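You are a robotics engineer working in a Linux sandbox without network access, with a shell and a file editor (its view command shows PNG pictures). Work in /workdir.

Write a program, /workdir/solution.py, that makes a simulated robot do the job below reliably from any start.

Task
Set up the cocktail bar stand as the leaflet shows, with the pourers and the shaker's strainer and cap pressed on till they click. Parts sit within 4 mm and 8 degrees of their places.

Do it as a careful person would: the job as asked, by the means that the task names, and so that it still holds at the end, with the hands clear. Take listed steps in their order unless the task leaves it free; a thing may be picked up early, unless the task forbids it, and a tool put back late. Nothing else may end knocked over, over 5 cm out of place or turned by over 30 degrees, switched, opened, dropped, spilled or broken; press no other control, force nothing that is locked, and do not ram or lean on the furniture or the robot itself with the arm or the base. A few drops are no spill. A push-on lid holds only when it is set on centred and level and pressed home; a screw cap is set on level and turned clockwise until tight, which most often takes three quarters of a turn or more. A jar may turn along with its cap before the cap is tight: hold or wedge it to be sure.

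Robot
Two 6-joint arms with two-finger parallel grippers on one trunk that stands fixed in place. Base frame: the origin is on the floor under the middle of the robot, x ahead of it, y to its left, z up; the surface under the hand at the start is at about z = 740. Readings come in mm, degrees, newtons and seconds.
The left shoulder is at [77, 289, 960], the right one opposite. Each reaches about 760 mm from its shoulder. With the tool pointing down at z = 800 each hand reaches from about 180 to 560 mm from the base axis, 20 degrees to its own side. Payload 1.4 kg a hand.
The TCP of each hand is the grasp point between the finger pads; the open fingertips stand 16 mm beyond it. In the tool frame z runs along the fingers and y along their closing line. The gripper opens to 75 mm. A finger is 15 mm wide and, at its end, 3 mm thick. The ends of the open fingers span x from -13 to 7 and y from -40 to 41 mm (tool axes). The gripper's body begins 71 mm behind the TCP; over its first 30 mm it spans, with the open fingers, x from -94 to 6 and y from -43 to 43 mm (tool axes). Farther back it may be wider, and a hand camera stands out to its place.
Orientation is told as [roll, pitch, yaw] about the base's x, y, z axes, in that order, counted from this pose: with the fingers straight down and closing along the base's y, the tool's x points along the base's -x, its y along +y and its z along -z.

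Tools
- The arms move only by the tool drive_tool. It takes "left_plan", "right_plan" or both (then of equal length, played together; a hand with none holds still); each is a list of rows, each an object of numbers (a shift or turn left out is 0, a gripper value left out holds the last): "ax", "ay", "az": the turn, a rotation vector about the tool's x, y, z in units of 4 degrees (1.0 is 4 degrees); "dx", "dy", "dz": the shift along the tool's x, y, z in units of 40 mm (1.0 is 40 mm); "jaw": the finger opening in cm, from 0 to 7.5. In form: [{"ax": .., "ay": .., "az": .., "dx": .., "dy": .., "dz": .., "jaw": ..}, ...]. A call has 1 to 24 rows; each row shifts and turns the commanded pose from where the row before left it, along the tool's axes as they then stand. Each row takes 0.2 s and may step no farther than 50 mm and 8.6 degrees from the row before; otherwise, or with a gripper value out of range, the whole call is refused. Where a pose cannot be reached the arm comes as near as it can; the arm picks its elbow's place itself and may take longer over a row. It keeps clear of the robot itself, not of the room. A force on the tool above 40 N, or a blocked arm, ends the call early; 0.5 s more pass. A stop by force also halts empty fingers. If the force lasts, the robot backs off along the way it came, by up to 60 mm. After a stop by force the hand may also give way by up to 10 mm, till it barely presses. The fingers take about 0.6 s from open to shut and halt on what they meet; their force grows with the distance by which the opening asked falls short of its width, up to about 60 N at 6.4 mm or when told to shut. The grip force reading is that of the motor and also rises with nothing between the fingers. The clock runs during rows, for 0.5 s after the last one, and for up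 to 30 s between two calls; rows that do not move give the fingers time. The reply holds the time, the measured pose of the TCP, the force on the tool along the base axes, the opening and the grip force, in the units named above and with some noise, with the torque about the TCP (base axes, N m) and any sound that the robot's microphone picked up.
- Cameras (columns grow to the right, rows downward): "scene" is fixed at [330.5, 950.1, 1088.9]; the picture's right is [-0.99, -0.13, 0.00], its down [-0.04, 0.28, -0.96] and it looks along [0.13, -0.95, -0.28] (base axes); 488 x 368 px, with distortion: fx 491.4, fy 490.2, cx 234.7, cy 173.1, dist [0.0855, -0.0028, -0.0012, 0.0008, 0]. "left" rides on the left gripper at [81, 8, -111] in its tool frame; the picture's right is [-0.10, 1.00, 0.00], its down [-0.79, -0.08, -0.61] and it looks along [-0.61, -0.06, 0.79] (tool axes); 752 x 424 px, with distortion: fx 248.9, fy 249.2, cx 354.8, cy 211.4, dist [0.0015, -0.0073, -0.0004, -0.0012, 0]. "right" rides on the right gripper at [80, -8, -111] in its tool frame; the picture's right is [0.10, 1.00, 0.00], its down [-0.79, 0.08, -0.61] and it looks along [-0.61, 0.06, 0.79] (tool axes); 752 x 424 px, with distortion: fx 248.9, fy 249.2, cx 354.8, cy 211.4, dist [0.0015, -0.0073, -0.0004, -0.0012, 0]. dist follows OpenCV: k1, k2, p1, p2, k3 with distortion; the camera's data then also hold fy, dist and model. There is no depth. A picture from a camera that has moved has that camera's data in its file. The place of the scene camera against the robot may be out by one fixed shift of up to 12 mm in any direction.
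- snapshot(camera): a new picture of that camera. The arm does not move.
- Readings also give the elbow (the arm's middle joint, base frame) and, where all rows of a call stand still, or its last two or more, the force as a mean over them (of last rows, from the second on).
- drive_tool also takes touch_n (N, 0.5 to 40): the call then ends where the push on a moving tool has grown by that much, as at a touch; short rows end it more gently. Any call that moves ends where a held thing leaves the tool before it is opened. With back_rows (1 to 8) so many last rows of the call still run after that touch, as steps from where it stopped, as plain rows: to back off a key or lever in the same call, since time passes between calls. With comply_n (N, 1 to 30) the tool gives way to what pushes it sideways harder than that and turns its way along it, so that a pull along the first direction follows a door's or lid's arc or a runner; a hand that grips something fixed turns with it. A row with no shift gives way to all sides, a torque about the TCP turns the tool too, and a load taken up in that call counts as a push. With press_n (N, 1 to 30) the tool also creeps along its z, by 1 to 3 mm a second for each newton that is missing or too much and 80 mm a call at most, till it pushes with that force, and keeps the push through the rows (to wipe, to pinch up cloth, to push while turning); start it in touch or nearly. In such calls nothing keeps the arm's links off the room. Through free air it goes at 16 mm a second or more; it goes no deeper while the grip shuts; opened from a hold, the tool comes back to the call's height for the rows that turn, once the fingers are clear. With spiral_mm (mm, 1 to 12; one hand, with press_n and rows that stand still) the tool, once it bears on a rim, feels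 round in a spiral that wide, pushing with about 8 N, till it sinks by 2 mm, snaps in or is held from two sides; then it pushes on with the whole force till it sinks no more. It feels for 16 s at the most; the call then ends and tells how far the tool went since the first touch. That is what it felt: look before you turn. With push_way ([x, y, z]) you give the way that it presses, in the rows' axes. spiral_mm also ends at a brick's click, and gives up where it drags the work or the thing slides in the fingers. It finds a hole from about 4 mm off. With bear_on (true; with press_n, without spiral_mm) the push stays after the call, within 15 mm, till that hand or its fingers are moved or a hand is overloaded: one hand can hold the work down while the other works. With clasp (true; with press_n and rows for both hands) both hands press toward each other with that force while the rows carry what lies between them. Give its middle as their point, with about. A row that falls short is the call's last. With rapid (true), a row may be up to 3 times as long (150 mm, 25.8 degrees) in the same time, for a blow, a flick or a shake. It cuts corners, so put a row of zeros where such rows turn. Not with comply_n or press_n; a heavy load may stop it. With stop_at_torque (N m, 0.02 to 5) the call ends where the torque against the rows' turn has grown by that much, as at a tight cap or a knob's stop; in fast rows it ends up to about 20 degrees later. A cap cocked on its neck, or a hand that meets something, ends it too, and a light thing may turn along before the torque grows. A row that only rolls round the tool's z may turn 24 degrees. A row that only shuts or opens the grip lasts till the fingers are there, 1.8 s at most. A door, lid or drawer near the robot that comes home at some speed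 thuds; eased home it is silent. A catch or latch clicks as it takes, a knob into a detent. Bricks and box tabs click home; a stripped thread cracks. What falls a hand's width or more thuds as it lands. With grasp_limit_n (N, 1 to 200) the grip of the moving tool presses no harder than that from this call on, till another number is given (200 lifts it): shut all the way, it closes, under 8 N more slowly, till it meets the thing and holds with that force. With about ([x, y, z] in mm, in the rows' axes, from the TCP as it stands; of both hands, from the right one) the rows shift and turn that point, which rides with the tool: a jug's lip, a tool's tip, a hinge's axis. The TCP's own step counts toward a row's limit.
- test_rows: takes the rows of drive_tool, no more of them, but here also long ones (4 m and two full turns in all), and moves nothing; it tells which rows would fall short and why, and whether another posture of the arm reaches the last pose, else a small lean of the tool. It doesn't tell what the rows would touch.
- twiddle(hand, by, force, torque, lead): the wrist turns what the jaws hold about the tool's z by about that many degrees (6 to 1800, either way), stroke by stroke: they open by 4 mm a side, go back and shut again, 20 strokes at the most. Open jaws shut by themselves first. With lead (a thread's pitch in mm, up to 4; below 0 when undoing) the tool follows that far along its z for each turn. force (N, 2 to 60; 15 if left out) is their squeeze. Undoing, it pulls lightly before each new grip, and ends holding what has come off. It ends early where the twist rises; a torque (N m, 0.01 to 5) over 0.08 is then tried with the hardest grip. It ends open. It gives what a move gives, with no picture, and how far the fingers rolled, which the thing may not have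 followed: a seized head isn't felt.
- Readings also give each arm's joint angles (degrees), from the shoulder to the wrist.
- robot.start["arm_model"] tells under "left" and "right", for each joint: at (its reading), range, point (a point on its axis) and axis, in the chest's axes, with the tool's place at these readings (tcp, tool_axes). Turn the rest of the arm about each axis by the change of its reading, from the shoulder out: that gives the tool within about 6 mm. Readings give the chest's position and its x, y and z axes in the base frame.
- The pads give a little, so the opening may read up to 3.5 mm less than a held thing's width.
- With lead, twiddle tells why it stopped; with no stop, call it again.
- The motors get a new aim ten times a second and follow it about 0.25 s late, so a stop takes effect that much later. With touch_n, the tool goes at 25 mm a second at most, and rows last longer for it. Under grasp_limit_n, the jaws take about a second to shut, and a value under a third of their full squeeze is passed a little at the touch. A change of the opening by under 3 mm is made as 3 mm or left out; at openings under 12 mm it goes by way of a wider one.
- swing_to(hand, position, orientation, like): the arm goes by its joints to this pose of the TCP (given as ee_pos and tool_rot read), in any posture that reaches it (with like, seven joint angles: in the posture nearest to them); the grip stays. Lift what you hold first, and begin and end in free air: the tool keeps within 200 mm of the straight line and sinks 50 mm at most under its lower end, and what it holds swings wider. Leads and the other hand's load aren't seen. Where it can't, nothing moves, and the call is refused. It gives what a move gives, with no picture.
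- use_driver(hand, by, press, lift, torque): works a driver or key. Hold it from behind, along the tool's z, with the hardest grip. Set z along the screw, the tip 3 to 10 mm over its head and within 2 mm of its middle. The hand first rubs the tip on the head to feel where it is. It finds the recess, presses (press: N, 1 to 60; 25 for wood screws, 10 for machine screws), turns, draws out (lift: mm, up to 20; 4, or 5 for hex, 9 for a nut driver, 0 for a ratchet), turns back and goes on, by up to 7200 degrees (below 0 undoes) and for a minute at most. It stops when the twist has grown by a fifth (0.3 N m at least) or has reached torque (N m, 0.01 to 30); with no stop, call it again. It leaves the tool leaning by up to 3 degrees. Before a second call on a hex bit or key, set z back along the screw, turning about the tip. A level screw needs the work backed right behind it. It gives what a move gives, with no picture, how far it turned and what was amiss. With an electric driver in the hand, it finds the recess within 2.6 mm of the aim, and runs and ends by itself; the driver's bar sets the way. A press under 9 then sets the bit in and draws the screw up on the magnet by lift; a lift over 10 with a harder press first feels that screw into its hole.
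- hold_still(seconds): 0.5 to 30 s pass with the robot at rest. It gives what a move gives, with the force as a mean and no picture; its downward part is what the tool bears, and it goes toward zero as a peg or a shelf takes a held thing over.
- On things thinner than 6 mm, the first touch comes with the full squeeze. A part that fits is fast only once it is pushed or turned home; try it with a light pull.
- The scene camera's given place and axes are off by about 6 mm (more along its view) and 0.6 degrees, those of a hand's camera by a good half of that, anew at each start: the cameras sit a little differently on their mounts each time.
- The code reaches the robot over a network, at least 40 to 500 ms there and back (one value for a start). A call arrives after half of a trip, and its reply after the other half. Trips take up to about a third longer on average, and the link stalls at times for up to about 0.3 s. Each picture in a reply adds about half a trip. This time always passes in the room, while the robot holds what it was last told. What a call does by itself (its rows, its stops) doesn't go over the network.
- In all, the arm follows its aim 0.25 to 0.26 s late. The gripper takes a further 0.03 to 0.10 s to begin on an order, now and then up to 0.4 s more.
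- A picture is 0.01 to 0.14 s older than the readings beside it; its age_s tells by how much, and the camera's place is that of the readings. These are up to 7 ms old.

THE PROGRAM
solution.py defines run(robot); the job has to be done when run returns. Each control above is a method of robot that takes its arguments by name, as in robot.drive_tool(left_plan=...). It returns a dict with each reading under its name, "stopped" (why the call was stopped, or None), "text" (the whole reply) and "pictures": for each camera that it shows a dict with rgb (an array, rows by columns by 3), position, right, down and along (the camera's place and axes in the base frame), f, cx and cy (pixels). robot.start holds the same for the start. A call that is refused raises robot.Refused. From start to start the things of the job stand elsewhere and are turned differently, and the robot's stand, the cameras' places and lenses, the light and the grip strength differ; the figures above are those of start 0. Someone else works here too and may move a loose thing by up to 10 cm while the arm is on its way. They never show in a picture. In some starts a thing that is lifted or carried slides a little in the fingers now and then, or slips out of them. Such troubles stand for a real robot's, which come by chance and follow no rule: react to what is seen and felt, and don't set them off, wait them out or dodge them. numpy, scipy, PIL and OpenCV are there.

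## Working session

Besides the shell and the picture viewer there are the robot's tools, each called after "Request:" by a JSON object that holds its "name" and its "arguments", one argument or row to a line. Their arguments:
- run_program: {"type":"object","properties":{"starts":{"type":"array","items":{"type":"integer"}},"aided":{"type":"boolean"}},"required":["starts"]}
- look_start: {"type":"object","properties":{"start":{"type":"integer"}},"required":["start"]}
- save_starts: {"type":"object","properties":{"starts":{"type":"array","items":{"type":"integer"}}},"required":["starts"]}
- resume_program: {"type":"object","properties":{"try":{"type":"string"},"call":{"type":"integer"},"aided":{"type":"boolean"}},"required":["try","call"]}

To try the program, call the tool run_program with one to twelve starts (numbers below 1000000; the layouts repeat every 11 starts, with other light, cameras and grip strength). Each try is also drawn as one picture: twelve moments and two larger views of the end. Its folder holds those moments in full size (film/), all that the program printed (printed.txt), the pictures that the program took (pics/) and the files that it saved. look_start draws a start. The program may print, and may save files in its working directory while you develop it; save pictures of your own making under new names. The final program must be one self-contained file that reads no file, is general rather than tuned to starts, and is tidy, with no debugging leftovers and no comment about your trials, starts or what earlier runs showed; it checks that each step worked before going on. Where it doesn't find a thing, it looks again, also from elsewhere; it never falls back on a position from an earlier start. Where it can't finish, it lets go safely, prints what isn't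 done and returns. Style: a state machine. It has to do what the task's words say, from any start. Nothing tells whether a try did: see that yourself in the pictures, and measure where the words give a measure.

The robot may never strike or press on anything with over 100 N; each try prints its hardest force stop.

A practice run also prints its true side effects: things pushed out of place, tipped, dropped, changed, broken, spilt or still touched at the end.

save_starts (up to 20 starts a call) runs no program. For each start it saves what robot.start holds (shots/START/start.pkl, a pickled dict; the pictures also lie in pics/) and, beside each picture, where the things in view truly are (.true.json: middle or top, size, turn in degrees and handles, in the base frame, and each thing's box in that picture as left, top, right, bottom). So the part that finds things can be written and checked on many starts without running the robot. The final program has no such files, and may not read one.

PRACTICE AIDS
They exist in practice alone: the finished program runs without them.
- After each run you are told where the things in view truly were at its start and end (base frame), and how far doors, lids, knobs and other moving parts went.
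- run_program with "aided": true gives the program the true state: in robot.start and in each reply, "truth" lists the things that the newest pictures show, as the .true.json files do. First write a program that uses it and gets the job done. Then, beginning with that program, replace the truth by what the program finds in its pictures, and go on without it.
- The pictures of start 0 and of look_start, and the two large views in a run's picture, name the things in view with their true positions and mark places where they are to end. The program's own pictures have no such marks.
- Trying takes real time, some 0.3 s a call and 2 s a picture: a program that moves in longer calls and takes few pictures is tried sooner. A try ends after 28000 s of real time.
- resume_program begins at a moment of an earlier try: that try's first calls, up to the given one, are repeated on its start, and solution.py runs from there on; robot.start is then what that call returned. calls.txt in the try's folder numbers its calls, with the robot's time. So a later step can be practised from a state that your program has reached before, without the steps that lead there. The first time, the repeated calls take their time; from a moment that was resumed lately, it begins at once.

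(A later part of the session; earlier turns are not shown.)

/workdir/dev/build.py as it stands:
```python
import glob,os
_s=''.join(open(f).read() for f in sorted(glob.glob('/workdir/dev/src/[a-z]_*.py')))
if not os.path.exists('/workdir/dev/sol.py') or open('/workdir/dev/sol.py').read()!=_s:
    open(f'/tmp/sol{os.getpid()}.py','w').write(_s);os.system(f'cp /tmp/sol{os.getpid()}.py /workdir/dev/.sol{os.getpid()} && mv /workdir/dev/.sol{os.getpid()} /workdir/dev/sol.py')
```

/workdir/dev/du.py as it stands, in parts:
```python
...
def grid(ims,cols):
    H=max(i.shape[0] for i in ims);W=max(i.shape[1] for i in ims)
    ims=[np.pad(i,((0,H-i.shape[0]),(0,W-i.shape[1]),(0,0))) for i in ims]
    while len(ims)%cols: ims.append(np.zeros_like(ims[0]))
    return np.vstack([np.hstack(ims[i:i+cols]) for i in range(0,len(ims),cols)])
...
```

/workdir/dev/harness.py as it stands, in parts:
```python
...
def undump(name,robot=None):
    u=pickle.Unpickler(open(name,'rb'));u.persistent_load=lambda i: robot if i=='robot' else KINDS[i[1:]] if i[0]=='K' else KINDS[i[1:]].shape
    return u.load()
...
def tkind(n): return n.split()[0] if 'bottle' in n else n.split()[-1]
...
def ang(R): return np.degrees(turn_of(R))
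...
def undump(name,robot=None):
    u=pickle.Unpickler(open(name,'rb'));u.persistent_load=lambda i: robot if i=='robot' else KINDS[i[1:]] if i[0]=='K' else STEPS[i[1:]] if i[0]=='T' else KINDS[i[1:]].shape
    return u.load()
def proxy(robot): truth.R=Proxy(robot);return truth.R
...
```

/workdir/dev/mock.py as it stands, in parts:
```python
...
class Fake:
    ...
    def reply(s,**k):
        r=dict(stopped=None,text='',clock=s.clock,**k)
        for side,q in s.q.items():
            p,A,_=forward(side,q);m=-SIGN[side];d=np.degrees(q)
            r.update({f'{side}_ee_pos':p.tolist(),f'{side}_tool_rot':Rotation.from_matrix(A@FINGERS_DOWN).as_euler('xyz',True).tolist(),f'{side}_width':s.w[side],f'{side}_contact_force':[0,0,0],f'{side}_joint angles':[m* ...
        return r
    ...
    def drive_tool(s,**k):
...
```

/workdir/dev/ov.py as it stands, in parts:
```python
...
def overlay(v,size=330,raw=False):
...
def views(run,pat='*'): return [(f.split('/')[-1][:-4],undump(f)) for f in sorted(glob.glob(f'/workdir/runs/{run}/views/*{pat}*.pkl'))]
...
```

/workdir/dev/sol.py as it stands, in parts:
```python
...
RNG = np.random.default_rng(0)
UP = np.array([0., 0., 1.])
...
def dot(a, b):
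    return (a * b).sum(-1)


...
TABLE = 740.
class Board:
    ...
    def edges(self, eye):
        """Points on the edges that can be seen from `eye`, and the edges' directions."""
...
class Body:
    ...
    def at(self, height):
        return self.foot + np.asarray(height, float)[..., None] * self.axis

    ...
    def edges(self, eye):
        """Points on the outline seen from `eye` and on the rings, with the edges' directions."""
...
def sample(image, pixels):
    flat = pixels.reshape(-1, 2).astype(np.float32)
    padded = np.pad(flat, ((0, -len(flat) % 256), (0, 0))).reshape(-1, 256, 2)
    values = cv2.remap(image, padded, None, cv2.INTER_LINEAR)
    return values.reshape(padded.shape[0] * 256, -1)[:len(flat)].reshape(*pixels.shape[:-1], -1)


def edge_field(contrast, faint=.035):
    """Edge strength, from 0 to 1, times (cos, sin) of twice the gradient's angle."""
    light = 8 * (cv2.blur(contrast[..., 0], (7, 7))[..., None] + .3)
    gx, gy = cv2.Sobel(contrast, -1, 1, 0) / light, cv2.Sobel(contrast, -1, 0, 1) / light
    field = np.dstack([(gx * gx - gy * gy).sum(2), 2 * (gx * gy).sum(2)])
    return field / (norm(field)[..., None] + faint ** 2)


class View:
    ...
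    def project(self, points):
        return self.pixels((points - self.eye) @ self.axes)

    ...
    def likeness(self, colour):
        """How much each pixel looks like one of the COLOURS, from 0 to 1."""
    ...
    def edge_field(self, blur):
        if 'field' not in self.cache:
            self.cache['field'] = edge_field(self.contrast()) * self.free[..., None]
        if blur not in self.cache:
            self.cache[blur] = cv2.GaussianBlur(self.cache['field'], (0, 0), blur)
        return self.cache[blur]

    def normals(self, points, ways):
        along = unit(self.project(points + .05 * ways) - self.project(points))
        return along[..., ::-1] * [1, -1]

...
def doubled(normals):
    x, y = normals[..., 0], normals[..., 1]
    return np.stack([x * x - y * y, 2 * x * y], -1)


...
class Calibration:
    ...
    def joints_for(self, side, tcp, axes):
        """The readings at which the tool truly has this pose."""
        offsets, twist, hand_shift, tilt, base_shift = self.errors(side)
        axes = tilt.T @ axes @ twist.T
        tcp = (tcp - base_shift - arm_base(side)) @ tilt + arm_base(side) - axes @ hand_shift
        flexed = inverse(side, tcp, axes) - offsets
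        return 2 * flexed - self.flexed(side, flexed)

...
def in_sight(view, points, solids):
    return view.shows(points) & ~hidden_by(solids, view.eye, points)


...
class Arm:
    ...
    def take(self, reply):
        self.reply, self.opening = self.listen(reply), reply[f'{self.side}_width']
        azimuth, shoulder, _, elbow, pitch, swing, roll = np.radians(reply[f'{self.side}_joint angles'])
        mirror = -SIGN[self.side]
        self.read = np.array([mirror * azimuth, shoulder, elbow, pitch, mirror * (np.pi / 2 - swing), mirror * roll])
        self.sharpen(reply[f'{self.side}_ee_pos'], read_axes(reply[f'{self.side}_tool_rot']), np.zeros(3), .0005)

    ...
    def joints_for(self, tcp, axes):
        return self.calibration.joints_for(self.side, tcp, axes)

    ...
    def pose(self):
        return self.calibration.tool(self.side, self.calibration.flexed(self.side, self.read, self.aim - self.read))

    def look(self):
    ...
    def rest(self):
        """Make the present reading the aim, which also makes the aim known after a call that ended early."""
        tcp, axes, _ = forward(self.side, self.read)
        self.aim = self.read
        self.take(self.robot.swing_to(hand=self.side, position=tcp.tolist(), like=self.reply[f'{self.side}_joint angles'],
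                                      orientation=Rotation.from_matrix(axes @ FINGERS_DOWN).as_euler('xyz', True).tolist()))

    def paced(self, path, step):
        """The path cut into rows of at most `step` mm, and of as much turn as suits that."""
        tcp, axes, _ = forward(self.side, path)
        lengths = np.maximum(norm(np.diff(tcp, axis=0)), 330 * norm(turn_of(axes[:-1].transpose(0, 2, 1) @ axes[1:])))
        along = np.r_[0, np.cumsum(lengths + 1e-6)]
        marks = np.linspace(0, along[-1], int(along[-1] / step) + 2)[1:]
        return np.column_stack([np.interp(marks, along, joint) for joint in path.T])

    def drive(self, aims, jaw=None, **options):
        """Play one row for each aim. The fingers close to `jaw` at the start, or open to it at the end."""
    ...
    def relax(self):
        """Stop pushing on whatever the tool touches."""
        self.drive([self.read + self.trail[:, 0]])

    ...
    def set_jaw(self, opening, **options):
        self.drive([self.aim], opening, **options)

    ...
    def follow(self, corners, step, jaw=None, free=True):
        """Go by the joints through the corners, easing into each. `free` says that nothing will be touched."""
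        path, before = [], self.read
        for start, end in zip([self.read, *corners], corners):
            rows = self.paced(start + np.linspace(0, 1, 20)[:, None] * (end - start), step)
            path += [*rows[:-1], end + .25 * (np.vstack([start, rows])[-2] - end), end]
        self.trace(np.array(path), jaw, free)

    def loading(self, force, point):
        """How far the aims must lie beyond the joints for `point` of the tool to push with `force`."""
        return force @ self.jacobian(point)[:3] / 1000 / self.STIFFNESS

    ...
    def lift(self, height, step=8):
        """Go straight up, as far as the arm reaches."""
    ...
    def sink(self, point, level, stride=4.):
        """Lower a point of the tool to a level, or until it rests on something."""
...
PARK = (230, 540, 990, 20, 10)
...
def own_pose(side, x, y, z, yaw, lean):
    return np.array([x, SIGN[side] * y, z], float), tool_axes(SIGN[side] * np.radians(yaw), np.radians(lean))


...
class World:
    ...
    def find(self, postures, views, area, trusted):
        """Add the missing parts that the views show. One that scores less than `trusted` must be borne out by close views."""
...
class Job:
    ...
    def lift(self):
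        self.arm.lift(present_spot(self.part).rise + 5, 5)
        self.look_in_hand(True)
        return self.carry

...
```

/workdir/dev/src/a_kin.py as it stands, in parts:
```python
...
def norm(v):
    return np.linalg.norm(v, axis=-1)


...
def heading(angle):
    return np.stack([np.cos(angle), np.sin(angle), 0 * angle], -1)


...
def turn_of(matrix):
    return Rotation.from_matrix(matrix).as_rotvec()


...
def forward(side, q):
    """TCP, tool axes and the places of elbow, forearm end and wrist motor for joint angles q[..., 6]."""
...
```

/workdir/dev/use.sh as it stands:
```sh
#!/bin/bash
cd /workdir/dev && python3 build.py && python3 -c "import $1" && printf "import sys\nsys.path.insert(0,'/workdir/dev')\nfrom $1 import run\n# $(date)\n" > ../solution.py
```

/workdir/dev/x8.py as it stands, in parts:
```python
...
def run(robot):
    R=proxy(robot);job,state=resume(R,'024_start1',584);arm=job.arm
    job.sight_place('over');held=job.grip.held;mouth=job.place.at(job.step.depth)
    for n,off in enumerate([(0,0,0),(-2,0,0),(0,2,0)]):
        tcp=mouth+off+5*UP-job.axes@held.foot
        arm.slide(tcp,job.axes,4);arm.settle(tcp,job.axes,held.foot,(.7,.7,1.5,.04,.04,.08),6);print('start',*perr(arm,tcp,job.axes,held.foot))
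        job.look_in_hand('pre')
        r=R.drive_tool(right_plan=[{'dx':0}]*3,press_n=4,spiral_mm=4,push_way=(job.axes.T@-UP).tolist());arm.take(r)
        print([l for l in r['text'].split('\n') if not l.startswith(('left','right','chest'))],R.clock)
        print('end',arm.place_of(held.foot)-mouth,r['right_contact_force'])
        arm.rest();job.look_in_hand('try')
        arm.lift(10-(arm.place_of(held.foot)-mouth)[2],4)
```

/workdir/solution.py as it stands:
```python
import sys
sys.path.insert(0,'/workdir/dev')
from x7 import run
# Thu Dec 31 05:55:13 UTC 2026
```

```bash
cd /workdir/dev; cat > ag.py <<'E'
import re,glob,sys,numpy as np
np.set_printoptions(precision=1,suppress=True)
E=[]
for f in sorted(x for r in sys.argv[1:] for x in glob.glob(f'/workdir/runs/{r}*/printed.txt')):
    name=''
    L=open(f).read().split('\n')
    for i,l in enumerate(L):
        m=re.match(r'(.*?) cost',l)
        if m and 'put' not in l: name=m[1].strip() if 'regrip' not in l else name.rstrip('*')+'*'
        if 'at grip' in l:
            v=np.array([float(x) for x in re.findall(r'-?\d+\.?\d*',l)]);E.append(v)
            if np.hypot(*v[:2])>3.5 or abs(v[2])>4: print(f.split('/')[-2][4:],name,v[:3],L[i+1].strip(),'TROUBLE' in L[i+2])
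E=np.array(E);print(len(E),np.percentile(np.hypot(*E[:,:2].T),[50,90,97]),np.percentile(E[:,2],[3,10,50,90,97]))
E
python3 ag.py 037 038; cat src/d_calib.py | sed -n 1,75p
```

```text
start2 green pourer [ 3.1 -2.1  3.2] closed 18.6 19.6 False
start2 green pourer* [ 8.3  2.1 -0.4] closed 38.4 39.6 False
start2 strainer [-4.3 -0.  -3.2] closed 29.1 28.0 False
start2 jar [3.4 7.7 0.5] closed 46.5 47.6 False
start3 orange pourer* [-4.5 -1.2 -3.2] closed 5.5 5 False
start3 tin [-4.6 -1.8 -3. ] closed 54.2 54.8 False
start3 jigger [-4.4  0.8 -7. ] closed 39.0 42.0 False
start3 pick 4 [-3.6 -0.5 -0.2] closed 12.9 14.0 False
start4 green [-4.7 -3.3 -2.9] closed 38.2 39.6 False
start4 stirrer [ 2.3 -0.6  4.4] closed 0.0 16.0 True
start10 orange pourer* [ 0.5  0.5 -6.8] closed 18.2 5 True
start10 green pourer [5.6 1.6 2.6] closed 18.8 20.9 False
start10 cap [-4.7  0.3 -2.7] closed 33.7 34.0 False
start10 jigger [-3.3 -1.9 -4.7] closed 39.6 42.0 False
start10 stirrer [-1.  -0.1 -4.1] closed 15.7 16.0 False
start10 pick 4 [ 3.9 -4.  28.3] closed 0.0 14.0 True
start10 pick 4 [ 2.4 -4.4 30.1] closed 0.0 14.0 True
start10 pick 4 [ 0.9 -1.9 30.1] closed 0.0 14.0 True
start10 pick 4 [-5.7  1.2  3.6] closed 12.9 14.0 False
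start2 orange [-0.2 -1.8  6. ] closed 39.1 39.6 False
start2 tin [ 3.9 -0.7  0.6] closed 54.2 54.8 False
start2 pick 3 [ 1.2 -0.1  7.3] closed 13.0 14.0 False
start2 pick 4 [-3.9 -0.2 -0.7] closed 13.0 14.0 False
start4 red pourer [2.6 3.2 0.4] closed 18.5 19.6 False
start4 cap [-4.  -0.2 -3.7] closed 33.6 34.0 False
start4 pick 2 [-2.8  2.5 -3.8] closed 13.4 14.0 False
start6 green pourer* [-3.5  1.4 -2.2] closed 4.9 5 False
start6 pick 4* [-3.5 -0.3 -2.1] closed 58.5 54.8 False
start7 orange [-2.   3.3 -2.1] closed 39.3 39.6 False
start7 red pourer [ 4.7 -1.2  6.4] closed 20.9 26.4 False
start7 red pourer* [ 8.3  4.4 -4.8] closed 0.0 5 True
start7 red pourer* [13.6 -0.3 14.6] closed 0.0 5 True
start7 cap* [3.3 1.5 1. ] closed 0.0 0 False
start7 muddler [ 4.2  0.6 -7.9] closed 21.5 22.0 False
start7 pick 1 [ 0.3 -1.1 -6. ] closed 12.7 14.0 False
start7 pick 3 [ 5.7 -1.7  0.7] closed 12.9 14.0 False
start7 pick 4 [ -1.   -1.2 -23.6] closed 11.8 14.0 False
250 [1.8 3.7 5.7] [-4.1 -3.  -0.3  1.2  4. ]


# ---------------------------------------------------------------- where the hands truly are

def camera_mount(start, side):
    """The camera's place and axes in the tool's frame, as the robot tells them."""
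    picture = start['pictures'][side]
    tool = read_axes(start[f'{side}_tool_rot'])
    return tool.T @ (np.array(picture['position']) - start[f'{side}_ee_pos']), tool.T @ picture_axes(picture)


def read_axes(roll_pitch_yaw):
    return Rotation.from_euler('xyz', roll_pitch_yaw, degrees=True).as_matrix() @ FINGERS_DOWN


def picture_axes(picture):
    return Rotation.from_matrix(np.array([picture['right'], picture['down'], picture['along']]).T).as_matrix()


class Calibration:
    """Each joint's offset and the stand's place, fitted to all sightings of the stand."""

    # Per arm: six joint offsets, the hand's twist and the base's tilt; then the hand's and the base's shift.
    PRIOR = np.r_[np.radians([0, -.2, .65, 0, 0, 0, 0, -.65, 0, 0, -.4, 0]), .8, 0, -.9, 0, 0, 0]
    SPREAD = np.r_[np.radians([1., .5, .6, 2., 2., 2.5, .2, .2, .2, .3, .3, .01]), .8, .8, 1., 8, 5, 3]
    FIRST = {'left': 3, 'right': 21}
    SAG = np.radians([0, .04, 0, .55, .3, 0])
    WIND_UP = np.array([.5, .1, .07, .1, .04, .09])
    PLAY = np.radians([.08, .06, .06, .1, .12, .12])

    def __init__(self, start, stand):
        self.stand = stand
        self.told_mount = {side: camera_mount(start, side) for side in SIGN}
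        self.mount = dict(self.told_mount)
        self.prior = np.r_[500., 0., 0., self.PRIOR, self.PRIOR]
        self.spread = np.r_[30., 30., .03, self.SPREAD, self.SPREAD]
        self.state, self.covariance = self.prior.copy(), np.diag(self.spread ** 2)
        self.sightings = {side: [] for side in SIGN}

    def flexed(self, side, read, lag=0.):
        """The read angles with what gravity and the motors' pull (command less reading) add to them."""
        return read + self.SAG * gravity_torque(side, read) - np.clip(self.WIND_UP * lag, -.004, .004)

    def errors(self, side, state=None):
        """Joint offsets, the hand's turn and shift, and the base's turn and shift."""
        values = (self.state if state is None else state)[self.FIRST[side]:]
        return values[:6], turn(values[6:9]), values[12:15], turn(values[9:12]), values[15:18]

    def tool(self, side, flexed, state=None):
        offsets, twist, hand_shift, tilt, base_shift = self.errors(side, state)
        tcp, axes, _ = forward(side, flexed + offsets)
        return (tcp + axes @ hand_shift - arm_base(side)) @ tilt.T + arm_base(side) + base_shift, tilt @ axes @ twist

    def joints_for(self, side, tcp, axes):
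        """The readings at which the tool truly has this pose."""
        offsets, twist, hand_shift, tilt, base_shift = self.errors(side)
        axes = tilt.T @ axes @ twist.T
        tcp = (tcp - base_shift - arm_base(side)) @ tilt + arm_base(side) - axes @ hand_shift
        flexed = inverse(side, tcp, axes) - offsets
        return 2 * flexed - self.flexed(side, flexed)

    def camera(self, side, flexed, state=None):
        tcp, axes = self.tool(side, flexed, state)
        return tcp + axes @ self.mount[side][0], axes @ self.mount[side][1]

    def pose_view(self, view):
        view.eye, view.axes = self.camera(view.side, view.joints)

    def fit_mount(self, views):
        """The open fingers, which stand still in all of a camera's pictures, show how the camera sits."""
        first = views[0]
        still = first.like(np.sort([view.rgb for view in views], axis=0)[len(views) * 2 // 3])
        still.eye, still.axes = self.told_mount[first.side]
        points, ways = finger_edges(first.opening)
        twist, _, found = fit_edges(still, lambda rotation, shift: ((points - still.eye) @ rotation.T + still.eye + shift,
```

```bash
cd /workdir/dev; cat > t.py <<'E'
from harness import *
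import glob
np.set_printoptions(precision=2)
for run in sys.argv[1:]:
    fs=sorted(glob.glob(f'/workdir/runs/{run}/cps/*.pkl'),key=lambda f:int(f.split('/')[-1][:-4]))
    for f in fs[::max(len(fs)//5,1)]:
        n,(job,st)=undump(f)
        print(run,n,' | '.join(f"{a.side[0]} b{np.degrees(a.trail[:,0])} f{np.degrees(a.trail[:,1])}" for a in job.world.arms))
E
./py t.py 038_start7 038_start6 | sed -E 's/ +/ /g'; n=$(grep -n "23.6" ../runs/038_start7/printed.txt | head -1 | cut -d: -f1); sed -n "$((n-8)),$((n+12))p" ../runs/038_start7/printed.txt | cut -c1-160
```

```text
038_start7 114 l b[ 0.07 0.07 -0.41 0.17 0.03 0.07] f[0.3 1.01 0.76 0.69 0.91 0.97] | r b[-0.17 -0.14 0.07 -0.03 0.08 -0.2 ] f[0.35 1.23 0.93 0.99 0.88 1.07]
038_start7 385 l b[ 0.05 -0.29 0.06 0.07 -0.02 -0.07] f[0.29 1.16 0.71 0.97 0.84 0.66] | r b[-0.09 0.02 0.08 -0.21 -0.04 0.03] f[0.29 1.07 0.76 0.96 0.8 0.91]
038_start7 448 l b[ 0.09 -0.27 0.07 0.03 -0.03 -0.03] f[0.28 1.15 0.72 0.95 0.84 0.68] | r b[ 0.04 -0.24 -0.18 -0.1 0.04 0.09] f[0.32 1.4 0.76 0.94 0.91 0.9 ]
038_start7 652 l b[-0.79 -1.08 1.23 -0.58 0.47 -0.41] f[0.26 1.26 0.74 0.95 0.83 0.91] | r b[ 0.21 -0.29 -0.38 -0.3 -0.14 0.31] f[0.39 1.37 0.84 1.07 0.8 0.81]
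038_start7 1411 l b[-0.82 -1.46 1.62 -0.81 0.54 -0.66] f[0.18 1.23 0.62 0.78 0.92 0.79] | r b[ 0.54 -0.03 -0.52 0.09 -0.75 0.75] f[0.39 1.06 1.09 1.24 0.72 0.75]
038_start7 1682 l b[-1.19 -1.37 1.11 -0.42 0.87 -0.36] f[0.3 1.15 0.48 0.67 0.76 0.74] | r b[ 0.09 0.48 -1.29 1. -0.29 0.57] f[0.38 1.37 1.15 1.29 0.77 0.79]
038_start6 81 l b[ 0.06 -0.13 0.07 -0.32 -0.05 0.21] f[0.21 1.13 0.73 0.93 0.78 0.83] | r b[ 0.07 -0.04 -0.17 0.07 -0.1 0.05] f[0.38 1.03 0.8 0.62 0.77 1.07]
038_start6 284 l b[-0.3 -0.65 0.97 -1.26 0.21 -0.11] f[0.28 1.27 0.67 0.95 0.85 0.7 ] | r b[-0.02 -0.09 -0.08 -0.08 0.01 -0.07] f[0.38 1.03 0.77 0.56 0.73 1.06]
038_start6 532 l b[-0.15 -0.92 1.95 -1.84 0.03 -0.28] f[0.23 1.2 0.52 0.94 0.83 0.52] | r b[-0.15 -0.18 -0.26 -0.21 0.29 0.07] f[0.27 1.16 0.79 0.91 0.68 0.78]
038_start6 799 l b[-0.15 -0.92 1.95 -1.84 0.03 -0.28] f[0.23 1.2 0.52 0.94 0.83 0.52] | r b[-0.2 -1.27 1.08 -0.81 0.13 -0.03] f[0.35 1.55 0.88 0.89 0.75 0.73]
038_start6 880 l b[-0.15 -0.92 1.95 -1.84 0.03 -0.28] f[0.23 1.2 0.52 0.94 0.83 0.52] | r b[-0.3 -1.19 1.41 -0.71 0.17 0.05] f[0.45 1.24 0.69 0.76 0.71 0.93]
038_start6 1167 l b[-0.09 -0.69 2.1 -2. 0.23 -0.03] f[0.17 1.26 0.68 1.11 0.7 0.36] | r b[-0.14 -0.49 -0.06 -0.28 -0.12 -0.12] f[0.42 1.47 0.77 0.89 0.62 0.66]
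[1413 3037s] recover
[1416 3042s] make_sure
  make sure 0.0 [-4.   3.2  0. ] T[14, 29, -69] z[733.0, 759.0] tilt88 yaw-17.0
TROUBLE stirrer: the part is lost
[1422 3054s] recover
[1422 3054s] choose
[1422 3054s] search
  candidate stirrer [307.3 123.3 745.4] [0.3 1.  0. ] 2.02 T[-1, -2, 1] z[733.0, 759.0] tilt88 yaw-17.0
  confirmed 0.68 [304.4 123.6 746.2] [0.3 1.  0.1] T[2, -3, 0] z[733.0, 759.0] tilt88 yaw-17.0
[1441 3104s] choose
[1441 3104s] plan
stirrer cost 2.4 left axis [-0.9 -0.  -0.5] at [304.4 123.6 746.2]
[1441 3104s] approach
    sight [-3.9 -2.8 -0.5] [ 0.3 -0.1  0.8] 0.31 T[5, 0, 0] z[733.0, 759.0] tilt88 yaw-17.0
[1443 3111s] grasp
  at grip [-0.3  0.4  0.9] [ 0.5  1.1 -0.3]
  closed 15.4 16.0
[1454 3131s] lift
[1456 3133s] carry
  put cost 1.1 [459.8 -27.3 745. ] [0. 0. 1.]
[1459 3148s] sight_tip
```

```bash
cd /workdir/dev; cat > x11.py <<'E'
from harness import *
def run(robot):
    R=proxy(robot);w=World(R);L,arm=w.arms
    for a in w.arms: a.rest()
    L.follow([L.joints_for(*own_pose('left',*PARK))],40)
    J=lambda *p: arm.joints_for(*own_pose('right',*p))
    A,B=J(400,250,960,0,10),J(330,330,1020,-15,0)
    def go(*qs,step=40):
        for q in qs: arm.drive(arm.paced(arm.aim+np.linspace(0,1,20)[:,None]*(q-arm.aim),step))
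    def check(tag):
        go(B,A);p,a,_=forward('right',arm.read);p0,a0,_=forward('right',A);print(tag,np.round(np.degrees(arm.aim-arm.read),2).tolist(),(p-p0),ang(a@a0.T))
    check('0');check('0')
    for k in range(3):
        for _ in range(4): go(J(420,520,960,-20,12),J(440,300,950,-75,0),J(400,40,960,45,20))
        check('loops')
    for _ in range(6): arm.set_jaw(20);arm.set_jaw(70)
    check('jaw')
    p=arm.pose[0]
    for _ in range(4): r=R.drive_tool(right_plan=[{'dx':.004}]*24)
    arm.take(r);print('tiny',arm.pose[0]-p)
    for _ in range(4): r=R.drive_tool(right_plan=[{'dx':-.004}]*24)
    arm.take(r);check('tiny')
    for _ in range(30): arm.drive([A+RNG.normal(0,.015,6)])
    check('nudges')
    for _ in range(4): go(J(560,230,965,-25,25),step=4)  ; go(J(520,250,945,-20,25),step=3)
    check('slow')
    for _ in range(3):
        q=A.copy();q[1:4]=np.radians([60,24,40]);go(q)
        go(A)
    check('stretch')
    for _ in range(3):
        q=A.copy();q[3]=np.radians(88);q[1]-=.1;go(q);go(A);q=A.copy();q[5]=np.radians(118);go(q);go(A)
    check('limits')
    for _ in range(6): arm.look()
    check('look')
    arm.set_jaw(0);go(J(420,450,900,0,10),J(420,450,790,0,10));arm.sink(np.array([0,0,16.]),TABLE-10)
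    load=arm.loading(-UP,np.zeros(3))
    for f in (8,12,16,20): arm.drive([arm.read+arm.trail[:,0]+s*f*load for s in (.92,1,1)]);print(f,arm.reply['right_contact_force'])
    arm.relax();arm.lift(150);check('press')
    arm.rest();check('rest')
    p0,a0,_=forward('right',arm.aim)
    for yaw,lean in ((0,0),(-60,0),(0,35)):
      for z in (920,1050):
        out=[]
        for y in (0,100,170):
            p,a=own_pose('right',260,y,z,yaw,lean);r1=np.r_[a0.T@(p-p0)/40,np.degrees(turn_of(a0.T@a))/4];r2=np.r_[a.T@[-260,0,0]/40,0,0,0]
            try:
                t=R.test_rows(right_plan=[dict(zip(('dx','dy','dz','ax','ay','az'),r)) for r in (r1.tolist(),r2.tolist())])['text']
                i=t.find('row');out.append(t[i:i+75].replace('the arm would ',''))
            except Exception as e: out.append(str(e)[:60])
        print(yaw,lean,z,out)
    print('.'*2400)
E
./use.sh x11
```

```text
(no output)
```

Request:
{"name": "run_program", "arguments": {
  "starts": [4],
  "aided": true
}}

```text
start 4: the program ran to its end; ended at 369 s after 190 calls; force stops 0; side effects: none; picture: runs/039_start4/film.png
truly, at the start (base frame, mm): orange bitters bottle middle [427.0, 520.0, 787.0], turned -104.0 degrees; green bitters bottle middle [507.0, 527.0, 787.0], turned 113.0 degrees; red bitters bottle middle [405.0, 371.0, 787.0], turned 85.0 degrees; olive pick middle [462.0, -247.0, 789.0], turned -93.0 degrees; olive pick middle [460.0, -291.0, 789.0], turned -93.0 degrees; olive pick middle [523.0, -98.0, 789.0], turned -93.0 degrees; olive pick middle [519.0, -143.0, 789.0], turned -93.0 degrees; steel stirrer middle [519.0, -205.0, 819.0], turned -93.0 degrees; wooden muddler middle [514.0, -272.0, 815.0], turned -93.0 degrees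; olive jar middle [325.0, 481.0, 774.0], turned -80.0 degrees; steel jigger middle [536.0, 354.0, 765.0], turned 171.0 degrees; shaker tin middle [204.0, -236.0, 790.0], turned 161.0 degrees; brass pourer middle [606.0, 120.0, 750.0], turned 52.0 degrees; brass pourer middle [308.0, 95.0, 750.0], turned -106.0 degrees; brass pourer middle [385.0, -39.0, 750.0], turned 66.0 degrees; shaker strainer middle [600.0, -115.0, 762.0], turned -104.0 degrees
truly, at the end (base frame, mm): orange bitters bottle middle [427.0, 520.0, 787.0], turned -104.0 degrees; green bitters bottle middle [507.0, 527.0, 787.0], turned 113.0 degrees; red bitters bottle middle [405.0, 371.0, 787.0], turned 85.0 degrees; olive pick middle [462.0, -247.0, 789.0], turned -93.0 degrees; olive pick middle [460.0, -291.0, 789.0], turned -93.0 degrees; olive pick middle [523.0, -98.0, 789.0], turned -93.0 degrees; olive pick middle [519.0, -143.0, 789.0], turned -93.0 degrees; steel stirrer middle [519.0, -205.0, 819.0], turned -93.0 degrees; wooden muddler middle [514.0, -272.0, 815.0], turned -93.0 degrees; olive jar middle [325.0, 481.0, 774.0], turned -80.0 degrees; steel jigger middle [536.0, 354.0, 765.0], turned 171.0 degrees; shaker tin middle [204.0, -236.0, 790.0], turned 161.0 degrees; brass pourer middle [606.0, 120.0, 750.0], turned 52.0 degrees; brass pourer middle [308.0, 95.0, 750.0], turned -106.0 degrees; brass pourer middle [385.0, -39.0, 750.0], turned 66.0 degrees; shaker strainer middle [600.0, -115.0, 762.0], turned -104.0 degrees
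hort by 140.0 mm ', 'row 2 (row 2: joint 4 at its end (1 is at the shoulder); short by 156.0 mm ']
.............................................................................................................................................................................................................................................................................................................................................................................................................................................................................................................................................................................................................................................................................................................................................................................................................................................................................................................................................................................................................................................................................................................................................................................................................................................................................................................................................................................................................................................................................................................................................................................................................................................................................................................................................................................................................................................................................................................................................................................................................................................................................................................................................................................................................................................................................................................................................................................................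...................................................................................................
```

```bash
cd /workdir; grep -v '^\.\.\.\.' runs/039*/printed.txt | cut -c1-330
```

```text
0 [-0.05, 0.6, 1.12, -1.95, -0.85, 1.54] [-3.9  1.1  8.5] [0.5 0.3 1.7]
0 [0.12, 1.44, 0.16, -1.71, -0.52, 1.83] [-6.7 -1.6  9. ] [0.2 0.2 1.8]
loops [0.06, 1.25, -0.43, -0.99, -0.15, 1.65] [-6.1 -2.   5.3] [-0.2  0.2  1.6]
loops [0.13, 1.74, -1.31, -0.62, -0.23, 1.83] [-8.3 -2.7  4.1] [-0.1  0.2  1.7]
loops [0.48, 1.43, -1.31, -0.41, -0.24, 2.06] [-7.1 -4.7  2.4] [-0.2  0.3  1.6]
jaw [0.22, 1.39, -1.11, -0.38, -0.14, 1.92] [-6.3 -3.3  3.1] [-0.2  0.1  1.7]
tiny [-13.9   3.  -15.4]
tiny [0.04, 1.47, -0.9, -0.76, -0.12, 1.74] [-7.2 -2.3  4.5] [-0.2  0.2  1.7]
nudges [0.42, 1.72, -1.72, -0.3, -0.35, 2.03] [-8.5 -4.3  2.2] [-0.   0.3  1.6]
slow [0.25, 2.22, -2.49, 0.12, -0.63, 1.89] [-10.4  -2.6   1.6] [0.3 0.2 1.7]
stretch [0.11, 1.73, -1.5, -0.22, -0.12, 1.82] [-7.4 -2.8  3.2] [-0.2  0.   1.7]
limits [0.16, 2.31, -2.92, 0.41, -0.22, 1.85] [-11.   -3.2   0.3] [-0.1  0.2  1.7]
look [-0.23, 2.03, -2.42, -0.01, -0.25, 1.45] [-10.9  -0.5   0.9] [-0.1  0.4  1.7]
8 [4.0, 0.5, 9.4]
12 [2.0, 1.1, 13.6]
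16 [2.7, 0.6, 16.4]
20 [1.5, 1.3, 21.5]
press [0.27, 1.79, -1.7, -0.51, -0.53, 1.75] [-9.6 -2.7  2.7] [0.2 0.5 1.5]
rest [0.06, 0.77, 0.78, -1.59, -0.52, 1.85] [-3.6 -0.7  7.9] [0.2 0.1 1.9]
   ! call 173 test_rows {'right hand would fall short': "row 2 (row 2: the arm would meet the robot's body; short by 88.0 mm and 0.0 degrees; no clear posture reaches the last pose from here; it does with the tool turned by [15.0, 0.0, 0.0] degrees about the base axes)"}
0 0 920 ["row 2 (row 2: meet the robot's body; short by 88.0 mm and 0.0", 'row is in reach', 'row is in reach']
   ! call 176 test_rows {'right hand would fall short': 'row 1, 2 (row 1: joint 4 at its end (1 is at the shoulder); short by 76.0 mm and 2.0 degrees; no clear posture reaches the last pose from here; it does with the tool turned by [15.0, 0.0, 0.0] degrees about the base axes)'}
   ! call 177 test_rows {'right hand would fall short': 'row 1, 2 (row 1: joint 4 at its end (1 is at the shoulder); short by 35.0 mm and 2.0 degrees; no clear posture reaches the last pose from here; it does with the tool turned by [11.0, 11.0, 0.0] degrees about the base axes)'}
   ! call 178 test_rows {'right hand would fall short': 'row 1, 2 (row 1: joint 4 at its end (1 is at the shoulder); short by 24.0 mm and 1.0 degrees; no clear posture reaches the last pose from here; it does with the tool turned by [30.0, 0.0, 0.0] degrees about the base axes)'}
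0 0 1050 ['row 1, 2 (row 1: joint 4 at its end (1 is at the shoulder); short by 76.0 m', 'row 1, 2 (row 1: joint 4 at its end (1 is at the shoulder); short by 35.0 m', 'row 1, 2 (row 1: joint 4 at its end (1 is at the shoulder); short by 24.0 m']
   ! call 179 test_rows {'right hand would fall short': "row 2 (row 2: the arm would meet the robot's body; short by 16.0 mm and 0.0 degrees; no clear posture reaches the last pose from here; it does with the tool turned by [-13.0, 7.0, 0.0] degrees about the base axes)"}
-60 0 920 ["row 2 (row 2: meet the robot's body; short by 16.0 mm and 0.0", 'row is in reach', 'row is in reach']
   ! call 182 test_rows {'right hand would fall short': 'row 1, 2 (row 1: joint 4 at its end (1 is at the shoulder); short by 81.0 mm and 16.0 degrees; no clear posture reaches the last pose from here; it does with the tool turned by [15.0, 26.0, 0.0] degrees about the base axes)'}
   ! call 183 test_rows {'right hand would fall short': 'row 1, 2 (row 1: joint 4 at its end (1 is at the shoulder); short by 35.0 mm and 10.0 degrees; no clear posture reaches the last pose from here; it does with the tool turned by [7.0, 13.0, 0.0] degrees about the base axes)'}
   ! call 184 test_rows {'right hand would fall short': 'row 1, 2 (row 1: joint 4 at its end (1 is at the shoulder); short by 22.0 mm and 7.0 degrees; no clear posture reaches the last pose from here; it does with the tool turned by [14.0, 4.0, 0.0] degrees about the base axes)'}
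-60 0 1050 ['row 1, 2 (row 1: joint 4 at its end (1 is at the shoulder); short by 81.0 m', 'row 1, 2 (row 1: joint 4 at its end (1 is at the shoulder); short by 35.0 m', 'row 1, 2 (row 1: joint 4 at its end (1 is at the shoulder); short by 22.0 m']
   ! call 185 test_rows {'right hand would fall short': "row 2 (row 2: the arm would meet the robot's body; short by 138.0 mm and 0.0 degrees; no clear posture reaches the last pose from here)"}
   ! call 186 test_rows {'right hand would fall short': "row 2 (row 2: the arm would meet the robot's body; short by 84.0 mm and 0.0 degrees; no clear posture reaches the last pose from here; it does with the tool turned by [9.0, 11.0, 6.0] degrees about the base axes)"}
   ! call 187 test_rows {'right hand would fall short': 'row 2 (row 2: joint 6 at its end (1 is at the shoulder); short by 62.0 mm and 0.0 degrees; no clear posture reaches the last pose from here; it does with the tool turned by [0.0, 30.0, 0.0] degrees about the base axes)'}
0 35 920 ["row 2 (row 2: meet the robot's body; short by 138.0 mm and 0.", "row 2 (row 2: meet the robot's body; short by 84.0 mm and 0.0", 'row 2 (row 2: joint 6 at its end (1 is at the shoulder); short by 62.0 mm a']
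   ! call 188 test_rows {'right hand would fall short': 'row 2 (row 2: joint 4 at its end (1 is at the shoulder); short by 139.0 mm and 0.0 degrees; no clear posture reaches the last pose from here)'}
   ! call 189 test_rows {'right hand would fall short': 'row 2 (row 2: joint 4 at its end (1 is at the shoulder); short by 140.0 mm and 0.0 degrees; no clear posture reaches the last pose from here; it does with the tool turned by [17.0, 21.0, 12.0] degrees about the base axes)'}
   ! call 190 test_rows {'right hand would fall short': 'row 2 (row 2: joint 4 at its end (1 is at the shoulder); short by 156.0 mm and 0.0 degrees; no clear posture reaches the last pose from here)'}
0 35 1050 ['row 2 (row 2: joint 4 at its end (1 is at the shoulder); short by 139.0 mm ', 'row 2 (row 2: joint 4 at its end (1 is at the shoulder); short by 140.0 mm ', 'row 2 (row 2: joint 4 at its end (1 is at the shoulder); short by 156.0 mm ']
```

```bash
cd /workdir/dev; ls ../runs/038_start7/views | grep sight_stirrer | tr '\n' ' '; ls ../runs/038_start6/views | grep sight_stirrer | tr '\n' ' '; cat > t.py <<'E'
from ov import *
ims=[]
for run,sl in (('038_start7',slice(-4,None)),('038_start6',slice(1,3))):
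    for name,v in views(run,'sight_stirrer')[sl]:
        for r in (True,False):
            im=overlay(v,raw=r);cv2.putText(im,run[-1]+' '+name,(3,14),0,.45,(255,255,0));ims.append(im)
jpg(grid(ims,4))
E
./py t.py
```

```text
010_sight_stirrer.pkl 011_sight_stirrer.pkl 012_sight_stirrer.pkl 204_sight_stirrer.pkl 277_sight_stirrer.pkl 278_sight_stirrer.pkl 279_sight_stirrer.pkl 280_sight_stirrer.pkl 286_sight_stirrer.pkl 287_sight_stirrer.pkl 288_sight_stirrer.pkl 289_sight_stirrer.pkl 290_sight_stirrer.pkl 291_sight_stirrer.pkl 292_sight_stirrer.pkl 302_sight_stirrer.pkl 408_sight_stirrer.pkl 409_sight_stirrer.pkl 410_sight_stirrer.pkl 171_sight_stirrer.pkl 178_sight_stirrer.pkl 262_sight_stirrer.pkl 263_sight_stirrer.pkl 264_sight_stirrer.pkl 325_sight_stirrer.pkl 326_sight_stirrer.pkl 327_sight_stirrer.pkl 378_sight_stirrer.pkl 379_sight_stirrer.pkl 380_sight_stirrer.pkl 
```

View /workdir/v/a.jpg

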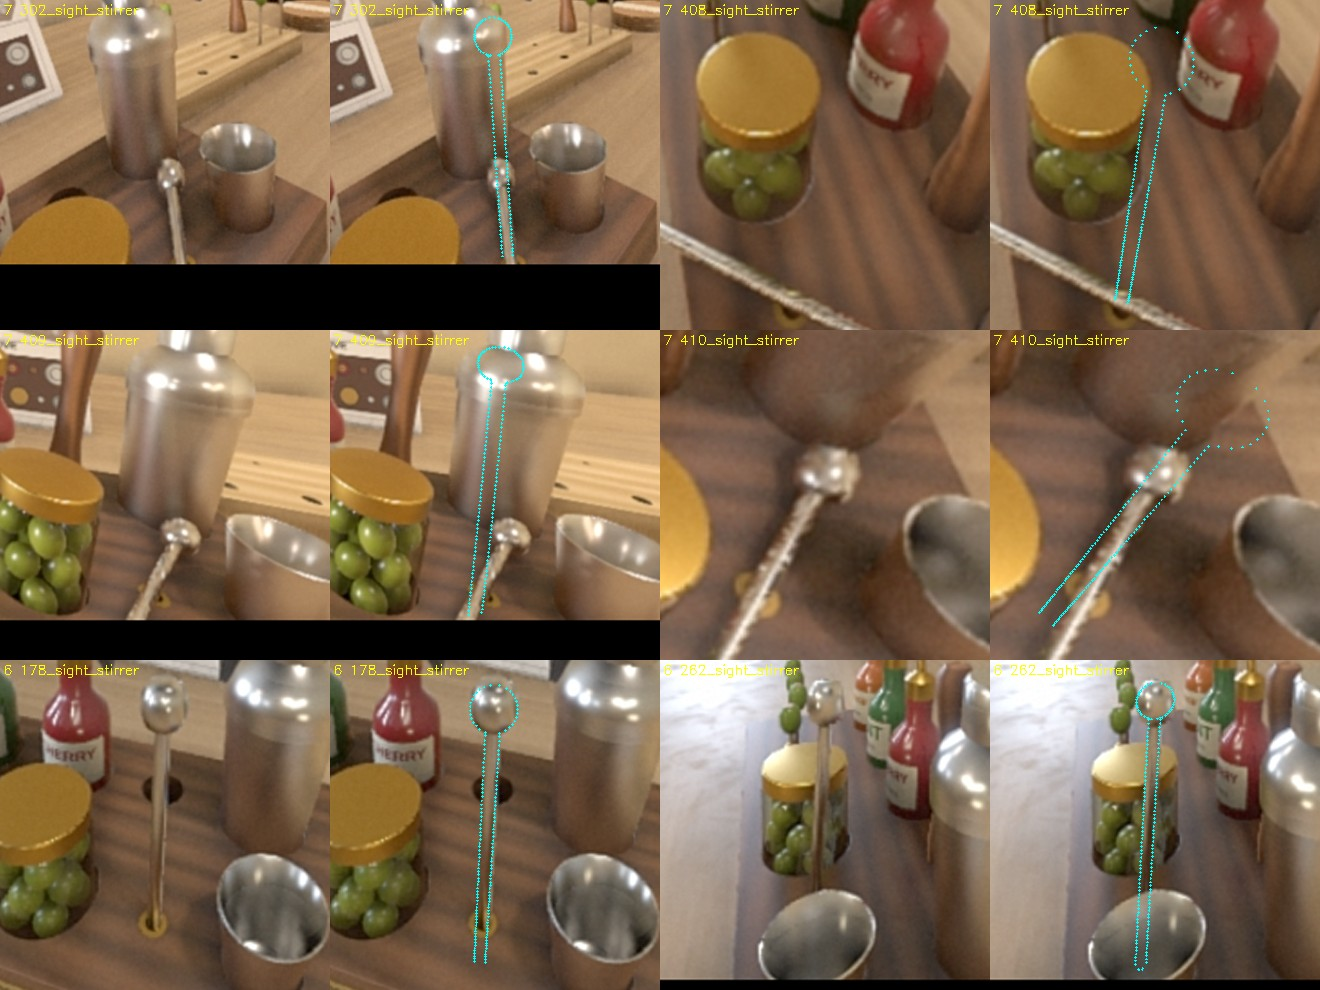

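```bash
cd /workdir/dev; cat > t.py <<'E'
from ov import *
from harness import tkind
np.set_printoptions(precision=2)
rows=[]
for run in sorted(glob.glob('/workdir/runs/03[678]_*')):
    for name,v in views(run.split('/')[-1],'sight_stirrer'):
        b=v.body;T=[t for t in v.truth if tkind(t['name'])=='stirrer']
        ok=bool(T) and norm(T[0]['centre']-b.middle)<12 and (T[0]['tilt']>45)==b.lies
        p,w=b.edges(v.eye);g=in_sight(v,p,getattr(v,'solids',[]));h=(p-b.foot)@b.axis
        o=dot(sample(v.edge_field(1.2),v.project(p)),doubled(v.normals(p,w)))
        ring=b.at(141)+4.5*heading(np.arange(8)*np.pi/4)@v.axes.T
        st=sample(v.likeness('steel'),v.project(ring)).mean()
        top=g&(h>133)
        rows.append((ok,b.lies,o[g].mean(),o[top].sum()/max(top.sum(),8),st))
        if not ok: print(run[-10:],name,np.array(rows[-1][1:]))
R=np.array(rows)
for lies in (0,1):
    S=R[(R[:,0]==1)&(R[:,1]==lies)];print(len(S),np.percentile(S[:,2:],[0,5,15,50,90],axis=0).T)
E
./py t.py
```

```text
037_start2 001_sight_stirrer [ 0.   -0.09 -0.01  0.04]
037_start2 002_sight_stirrer [ 0.    0.49 -0.02  0.14]
037_start2 003_sight_stirrer [ 0.   -0.01 -0.02  0.67]
037_start2 542_sight_stirrer [0.   0.12 0.04 0.01]
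037_start2 543_sight_stirrer [0.   0.04 0.02 0.02]
037_start2 544_sight_stirrer [ 0.   -0.07  0.    0.01]
037_start2 545_sight_stirrer [0.   0.11 0.   0.13]
037_start4 001_sight_stirrer [0.   0.37 0.28 0.07]
037_start4 002_sight_stirrer [0.   0.23 0.17 0.  ]
037_start4 003_sight_stirrer [0.   0.26 0.06 0.04]
037_start4 029_sight_stirrer [1.   0.36 0.17 0.93]
037_start4 030_sight_stirrer [1.   0.32 0.15 0.95]
037_start4 031_sight_stirrer [1.   0.17 0.11 0.99]
037_start4 032_sight_stirrer [1.   0.41 0.14 0.83]
037_start4 033_sight_stirrer [1.   0.41 0.1  0.95]
037_start4 034_sight_stirrer [1.   0.38 0.18 0.99]
037_start4 035_sight_stirrer [1.   0.47 0.09 0.75]
037_start4 036_sight_stirrer [1.   0.43 0.   0.71]
037_start4 037_sight_stirrer [1.   0.39 0.18 0.99]
037_start4 038_sight_stirrer [ 1.    0.46 -0.02  0.8 ]
037_start4 039_sight_stirrer [ 1.    0.45 -0.06  0.89]
037_start4 040_sight_stirrer [ 1.    0.44 -0.02  0.93]
037_start4 150_sight_stirrer [ 1.    0.47 -0.03  0.85]
037_start4 151_sight_stirrer [ 1.    0.43 -0.05  0.88]
037_start4 152_sight_stirrer [ 1.    0.47 -0.01  0.79]
037_start4 153_sight_stirrer [ 1.    0.5  -0.09  0.76]
037_start4 154_sight_stirrer [ 1.    0.49 -0.04  0.47]
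037_start4 155_sight_stirrer [ 1.    0.43 -0.02  0.83]
037_start4 156_sight_stirrer [ 1.    0.48 -0.01  0.44]
037_start4 157_sight_stirrer [ 1.    0.58 -0.02  0.01]
037_start4 158_sight_stirrer [1.   0.53 0.17 0.92]
037_start4 159_sight_stirrer [1.   0.44 0.22 0.94]
037_start4 160_sight_stirrer [1.   0.44 0.25 0.99]
037_start4 161_sight_stirrer [1.   0.51 0.12 0.83]
037_start4 162_sight_stirrer [1.   0.46 0.05 0.89]
037_start4 163_sight_stirrer [ 1.    0.47 -0.07  0.49]
037_start4 164_sight_stirrer [1.   0.5  0.08 0.24]
037_start4 165_sight_stirrer [ 1.    0.4  -0.04  0.49]
037_start4 166_sight_stirrer [ 1.    0.45 -0.02  0.52]
037_start4 167_sight_stirrer [1.   0.52 0.02 0.82]
037_start4 168_sight_stirrer [1.   0.41 0.07 0.9 ]
037_start4 169_sight_stirrer [ 1.    0.44 -0.02  0.93]
037_start4 170_sight_stirrer [ 1.    0.36 -0.    0.67]
037_start4 171_sight_stirrer [ 1.    0.3  -0.1   0.42]
037_start4 172_sight_stirrer [1.   0.32 0.02 0.88]
037_start4 173_sight_stirrer [1.   0.35 0.13 0.05]
037_start4 174_sight_stirrer [1.   0.3  0.03 0.87]
037_start4 175_sight_stirrer [ 1.    0.32 -0.02  0.66]
037_start4 181_sight_stirrer [0.   0.05 0.23 0.26]
037_start4 182_sight_stirrer [0.   0.46 0.1  0.  ]
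037_start4 183_sight_stirrer [0.   0.   0.02 0.09]
037_start4 184_sight_stirrer [0.   0.06 0.06 0.64]
037_start4 185_sight_stirrer [0.   0.27 0.41 0.84]
037_start4 186_sight_stirrer [ 0.    0.09 -0.07  0.94]
037_start4 194_sight_stirrer [ 1.    0.4  -0.09  0.  ]
037_start4 195_sight_stirrer [ 1.    0.39 -0.06  0.  ]
037_start4 196_sight_stirrer [ 1.    0.41 -0.12  0.44]
037_start4 197_sight_stirrer [0.   0.11 0.21 0.05]
037_start4 198_sight_stirrer [0.  0.  0.  0.2]
037_start4 199_sight_stirrer [ 0.    0.12 -0.14  0.89]
037_start4 200_sight_stirrer [1.   0.2  0.26 0.06]
037_start4 201_sight_stirrer [1.   0.25 0.17 0.  ]
037_start4 202_sight_stirrer [1.   0.18 0.22 0.  ]
037_start4 203_sight_stirrer [ 1.   -0.12  0.13  0.  ]
037_start4 204_sight_stirrer [1.   0.27 0.15 0.  ]
037_start4 205_sight_stirrer [1.   0.35 0.22 0.  ]
037_start4 206_sight_stirrer [1.   0.04 0.11 0.54]
037_start4 207_sight_stirrer [1.   0.04 0.   0.  ]
037_start4 208_sight_stirrer [1.   0.15 0.08 0.  ]
037_start4 209_sight_stirrer [1.  0.1 0.1 0. ]
037_start4 210_sight_stirrer [1.   0.24 0.21 0.  ]
037_start4 211_sight_stirrer [1.   0.2  0.22 0.  ]
038_start7 277_sight_stirrer [ 0.    0.22 -0.    0.1 ]
038_start7 278_sight_stirrer [0.   0.02 0.1  0.  ]
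038_start7 279_sight_stirrer [0.   0.38 0.01 0.18]
038_start7 280_sight_stirrer [ 0.   -0.19 -0.21  0.  ]
038_start7 302_sight_stirrer [0.   0.35 0.06 0.49]
038_start7 408_sight_stirrer [ 0.    0.22 -0.05  0.04]
038_start7 409_sight_stirrer [ 0.    0.18 -0.07  0.93]
038_start7 410_sight_stirrer [0.   0.36 0.   0.  ]
71 [[ 0.22  0.28  0.32  0.42  0.51]
 [-0.34  0.19  0.23  0.33  0.48]
 [ 0.01  0.1   0.24  0.58  0.84]]
14 [[0.31 0.31 0.32 0.4  0.52]
 [0.   0.   0.06 0.29 0.39]
 [0.   0.   0.36 0.68 0.81]]
```

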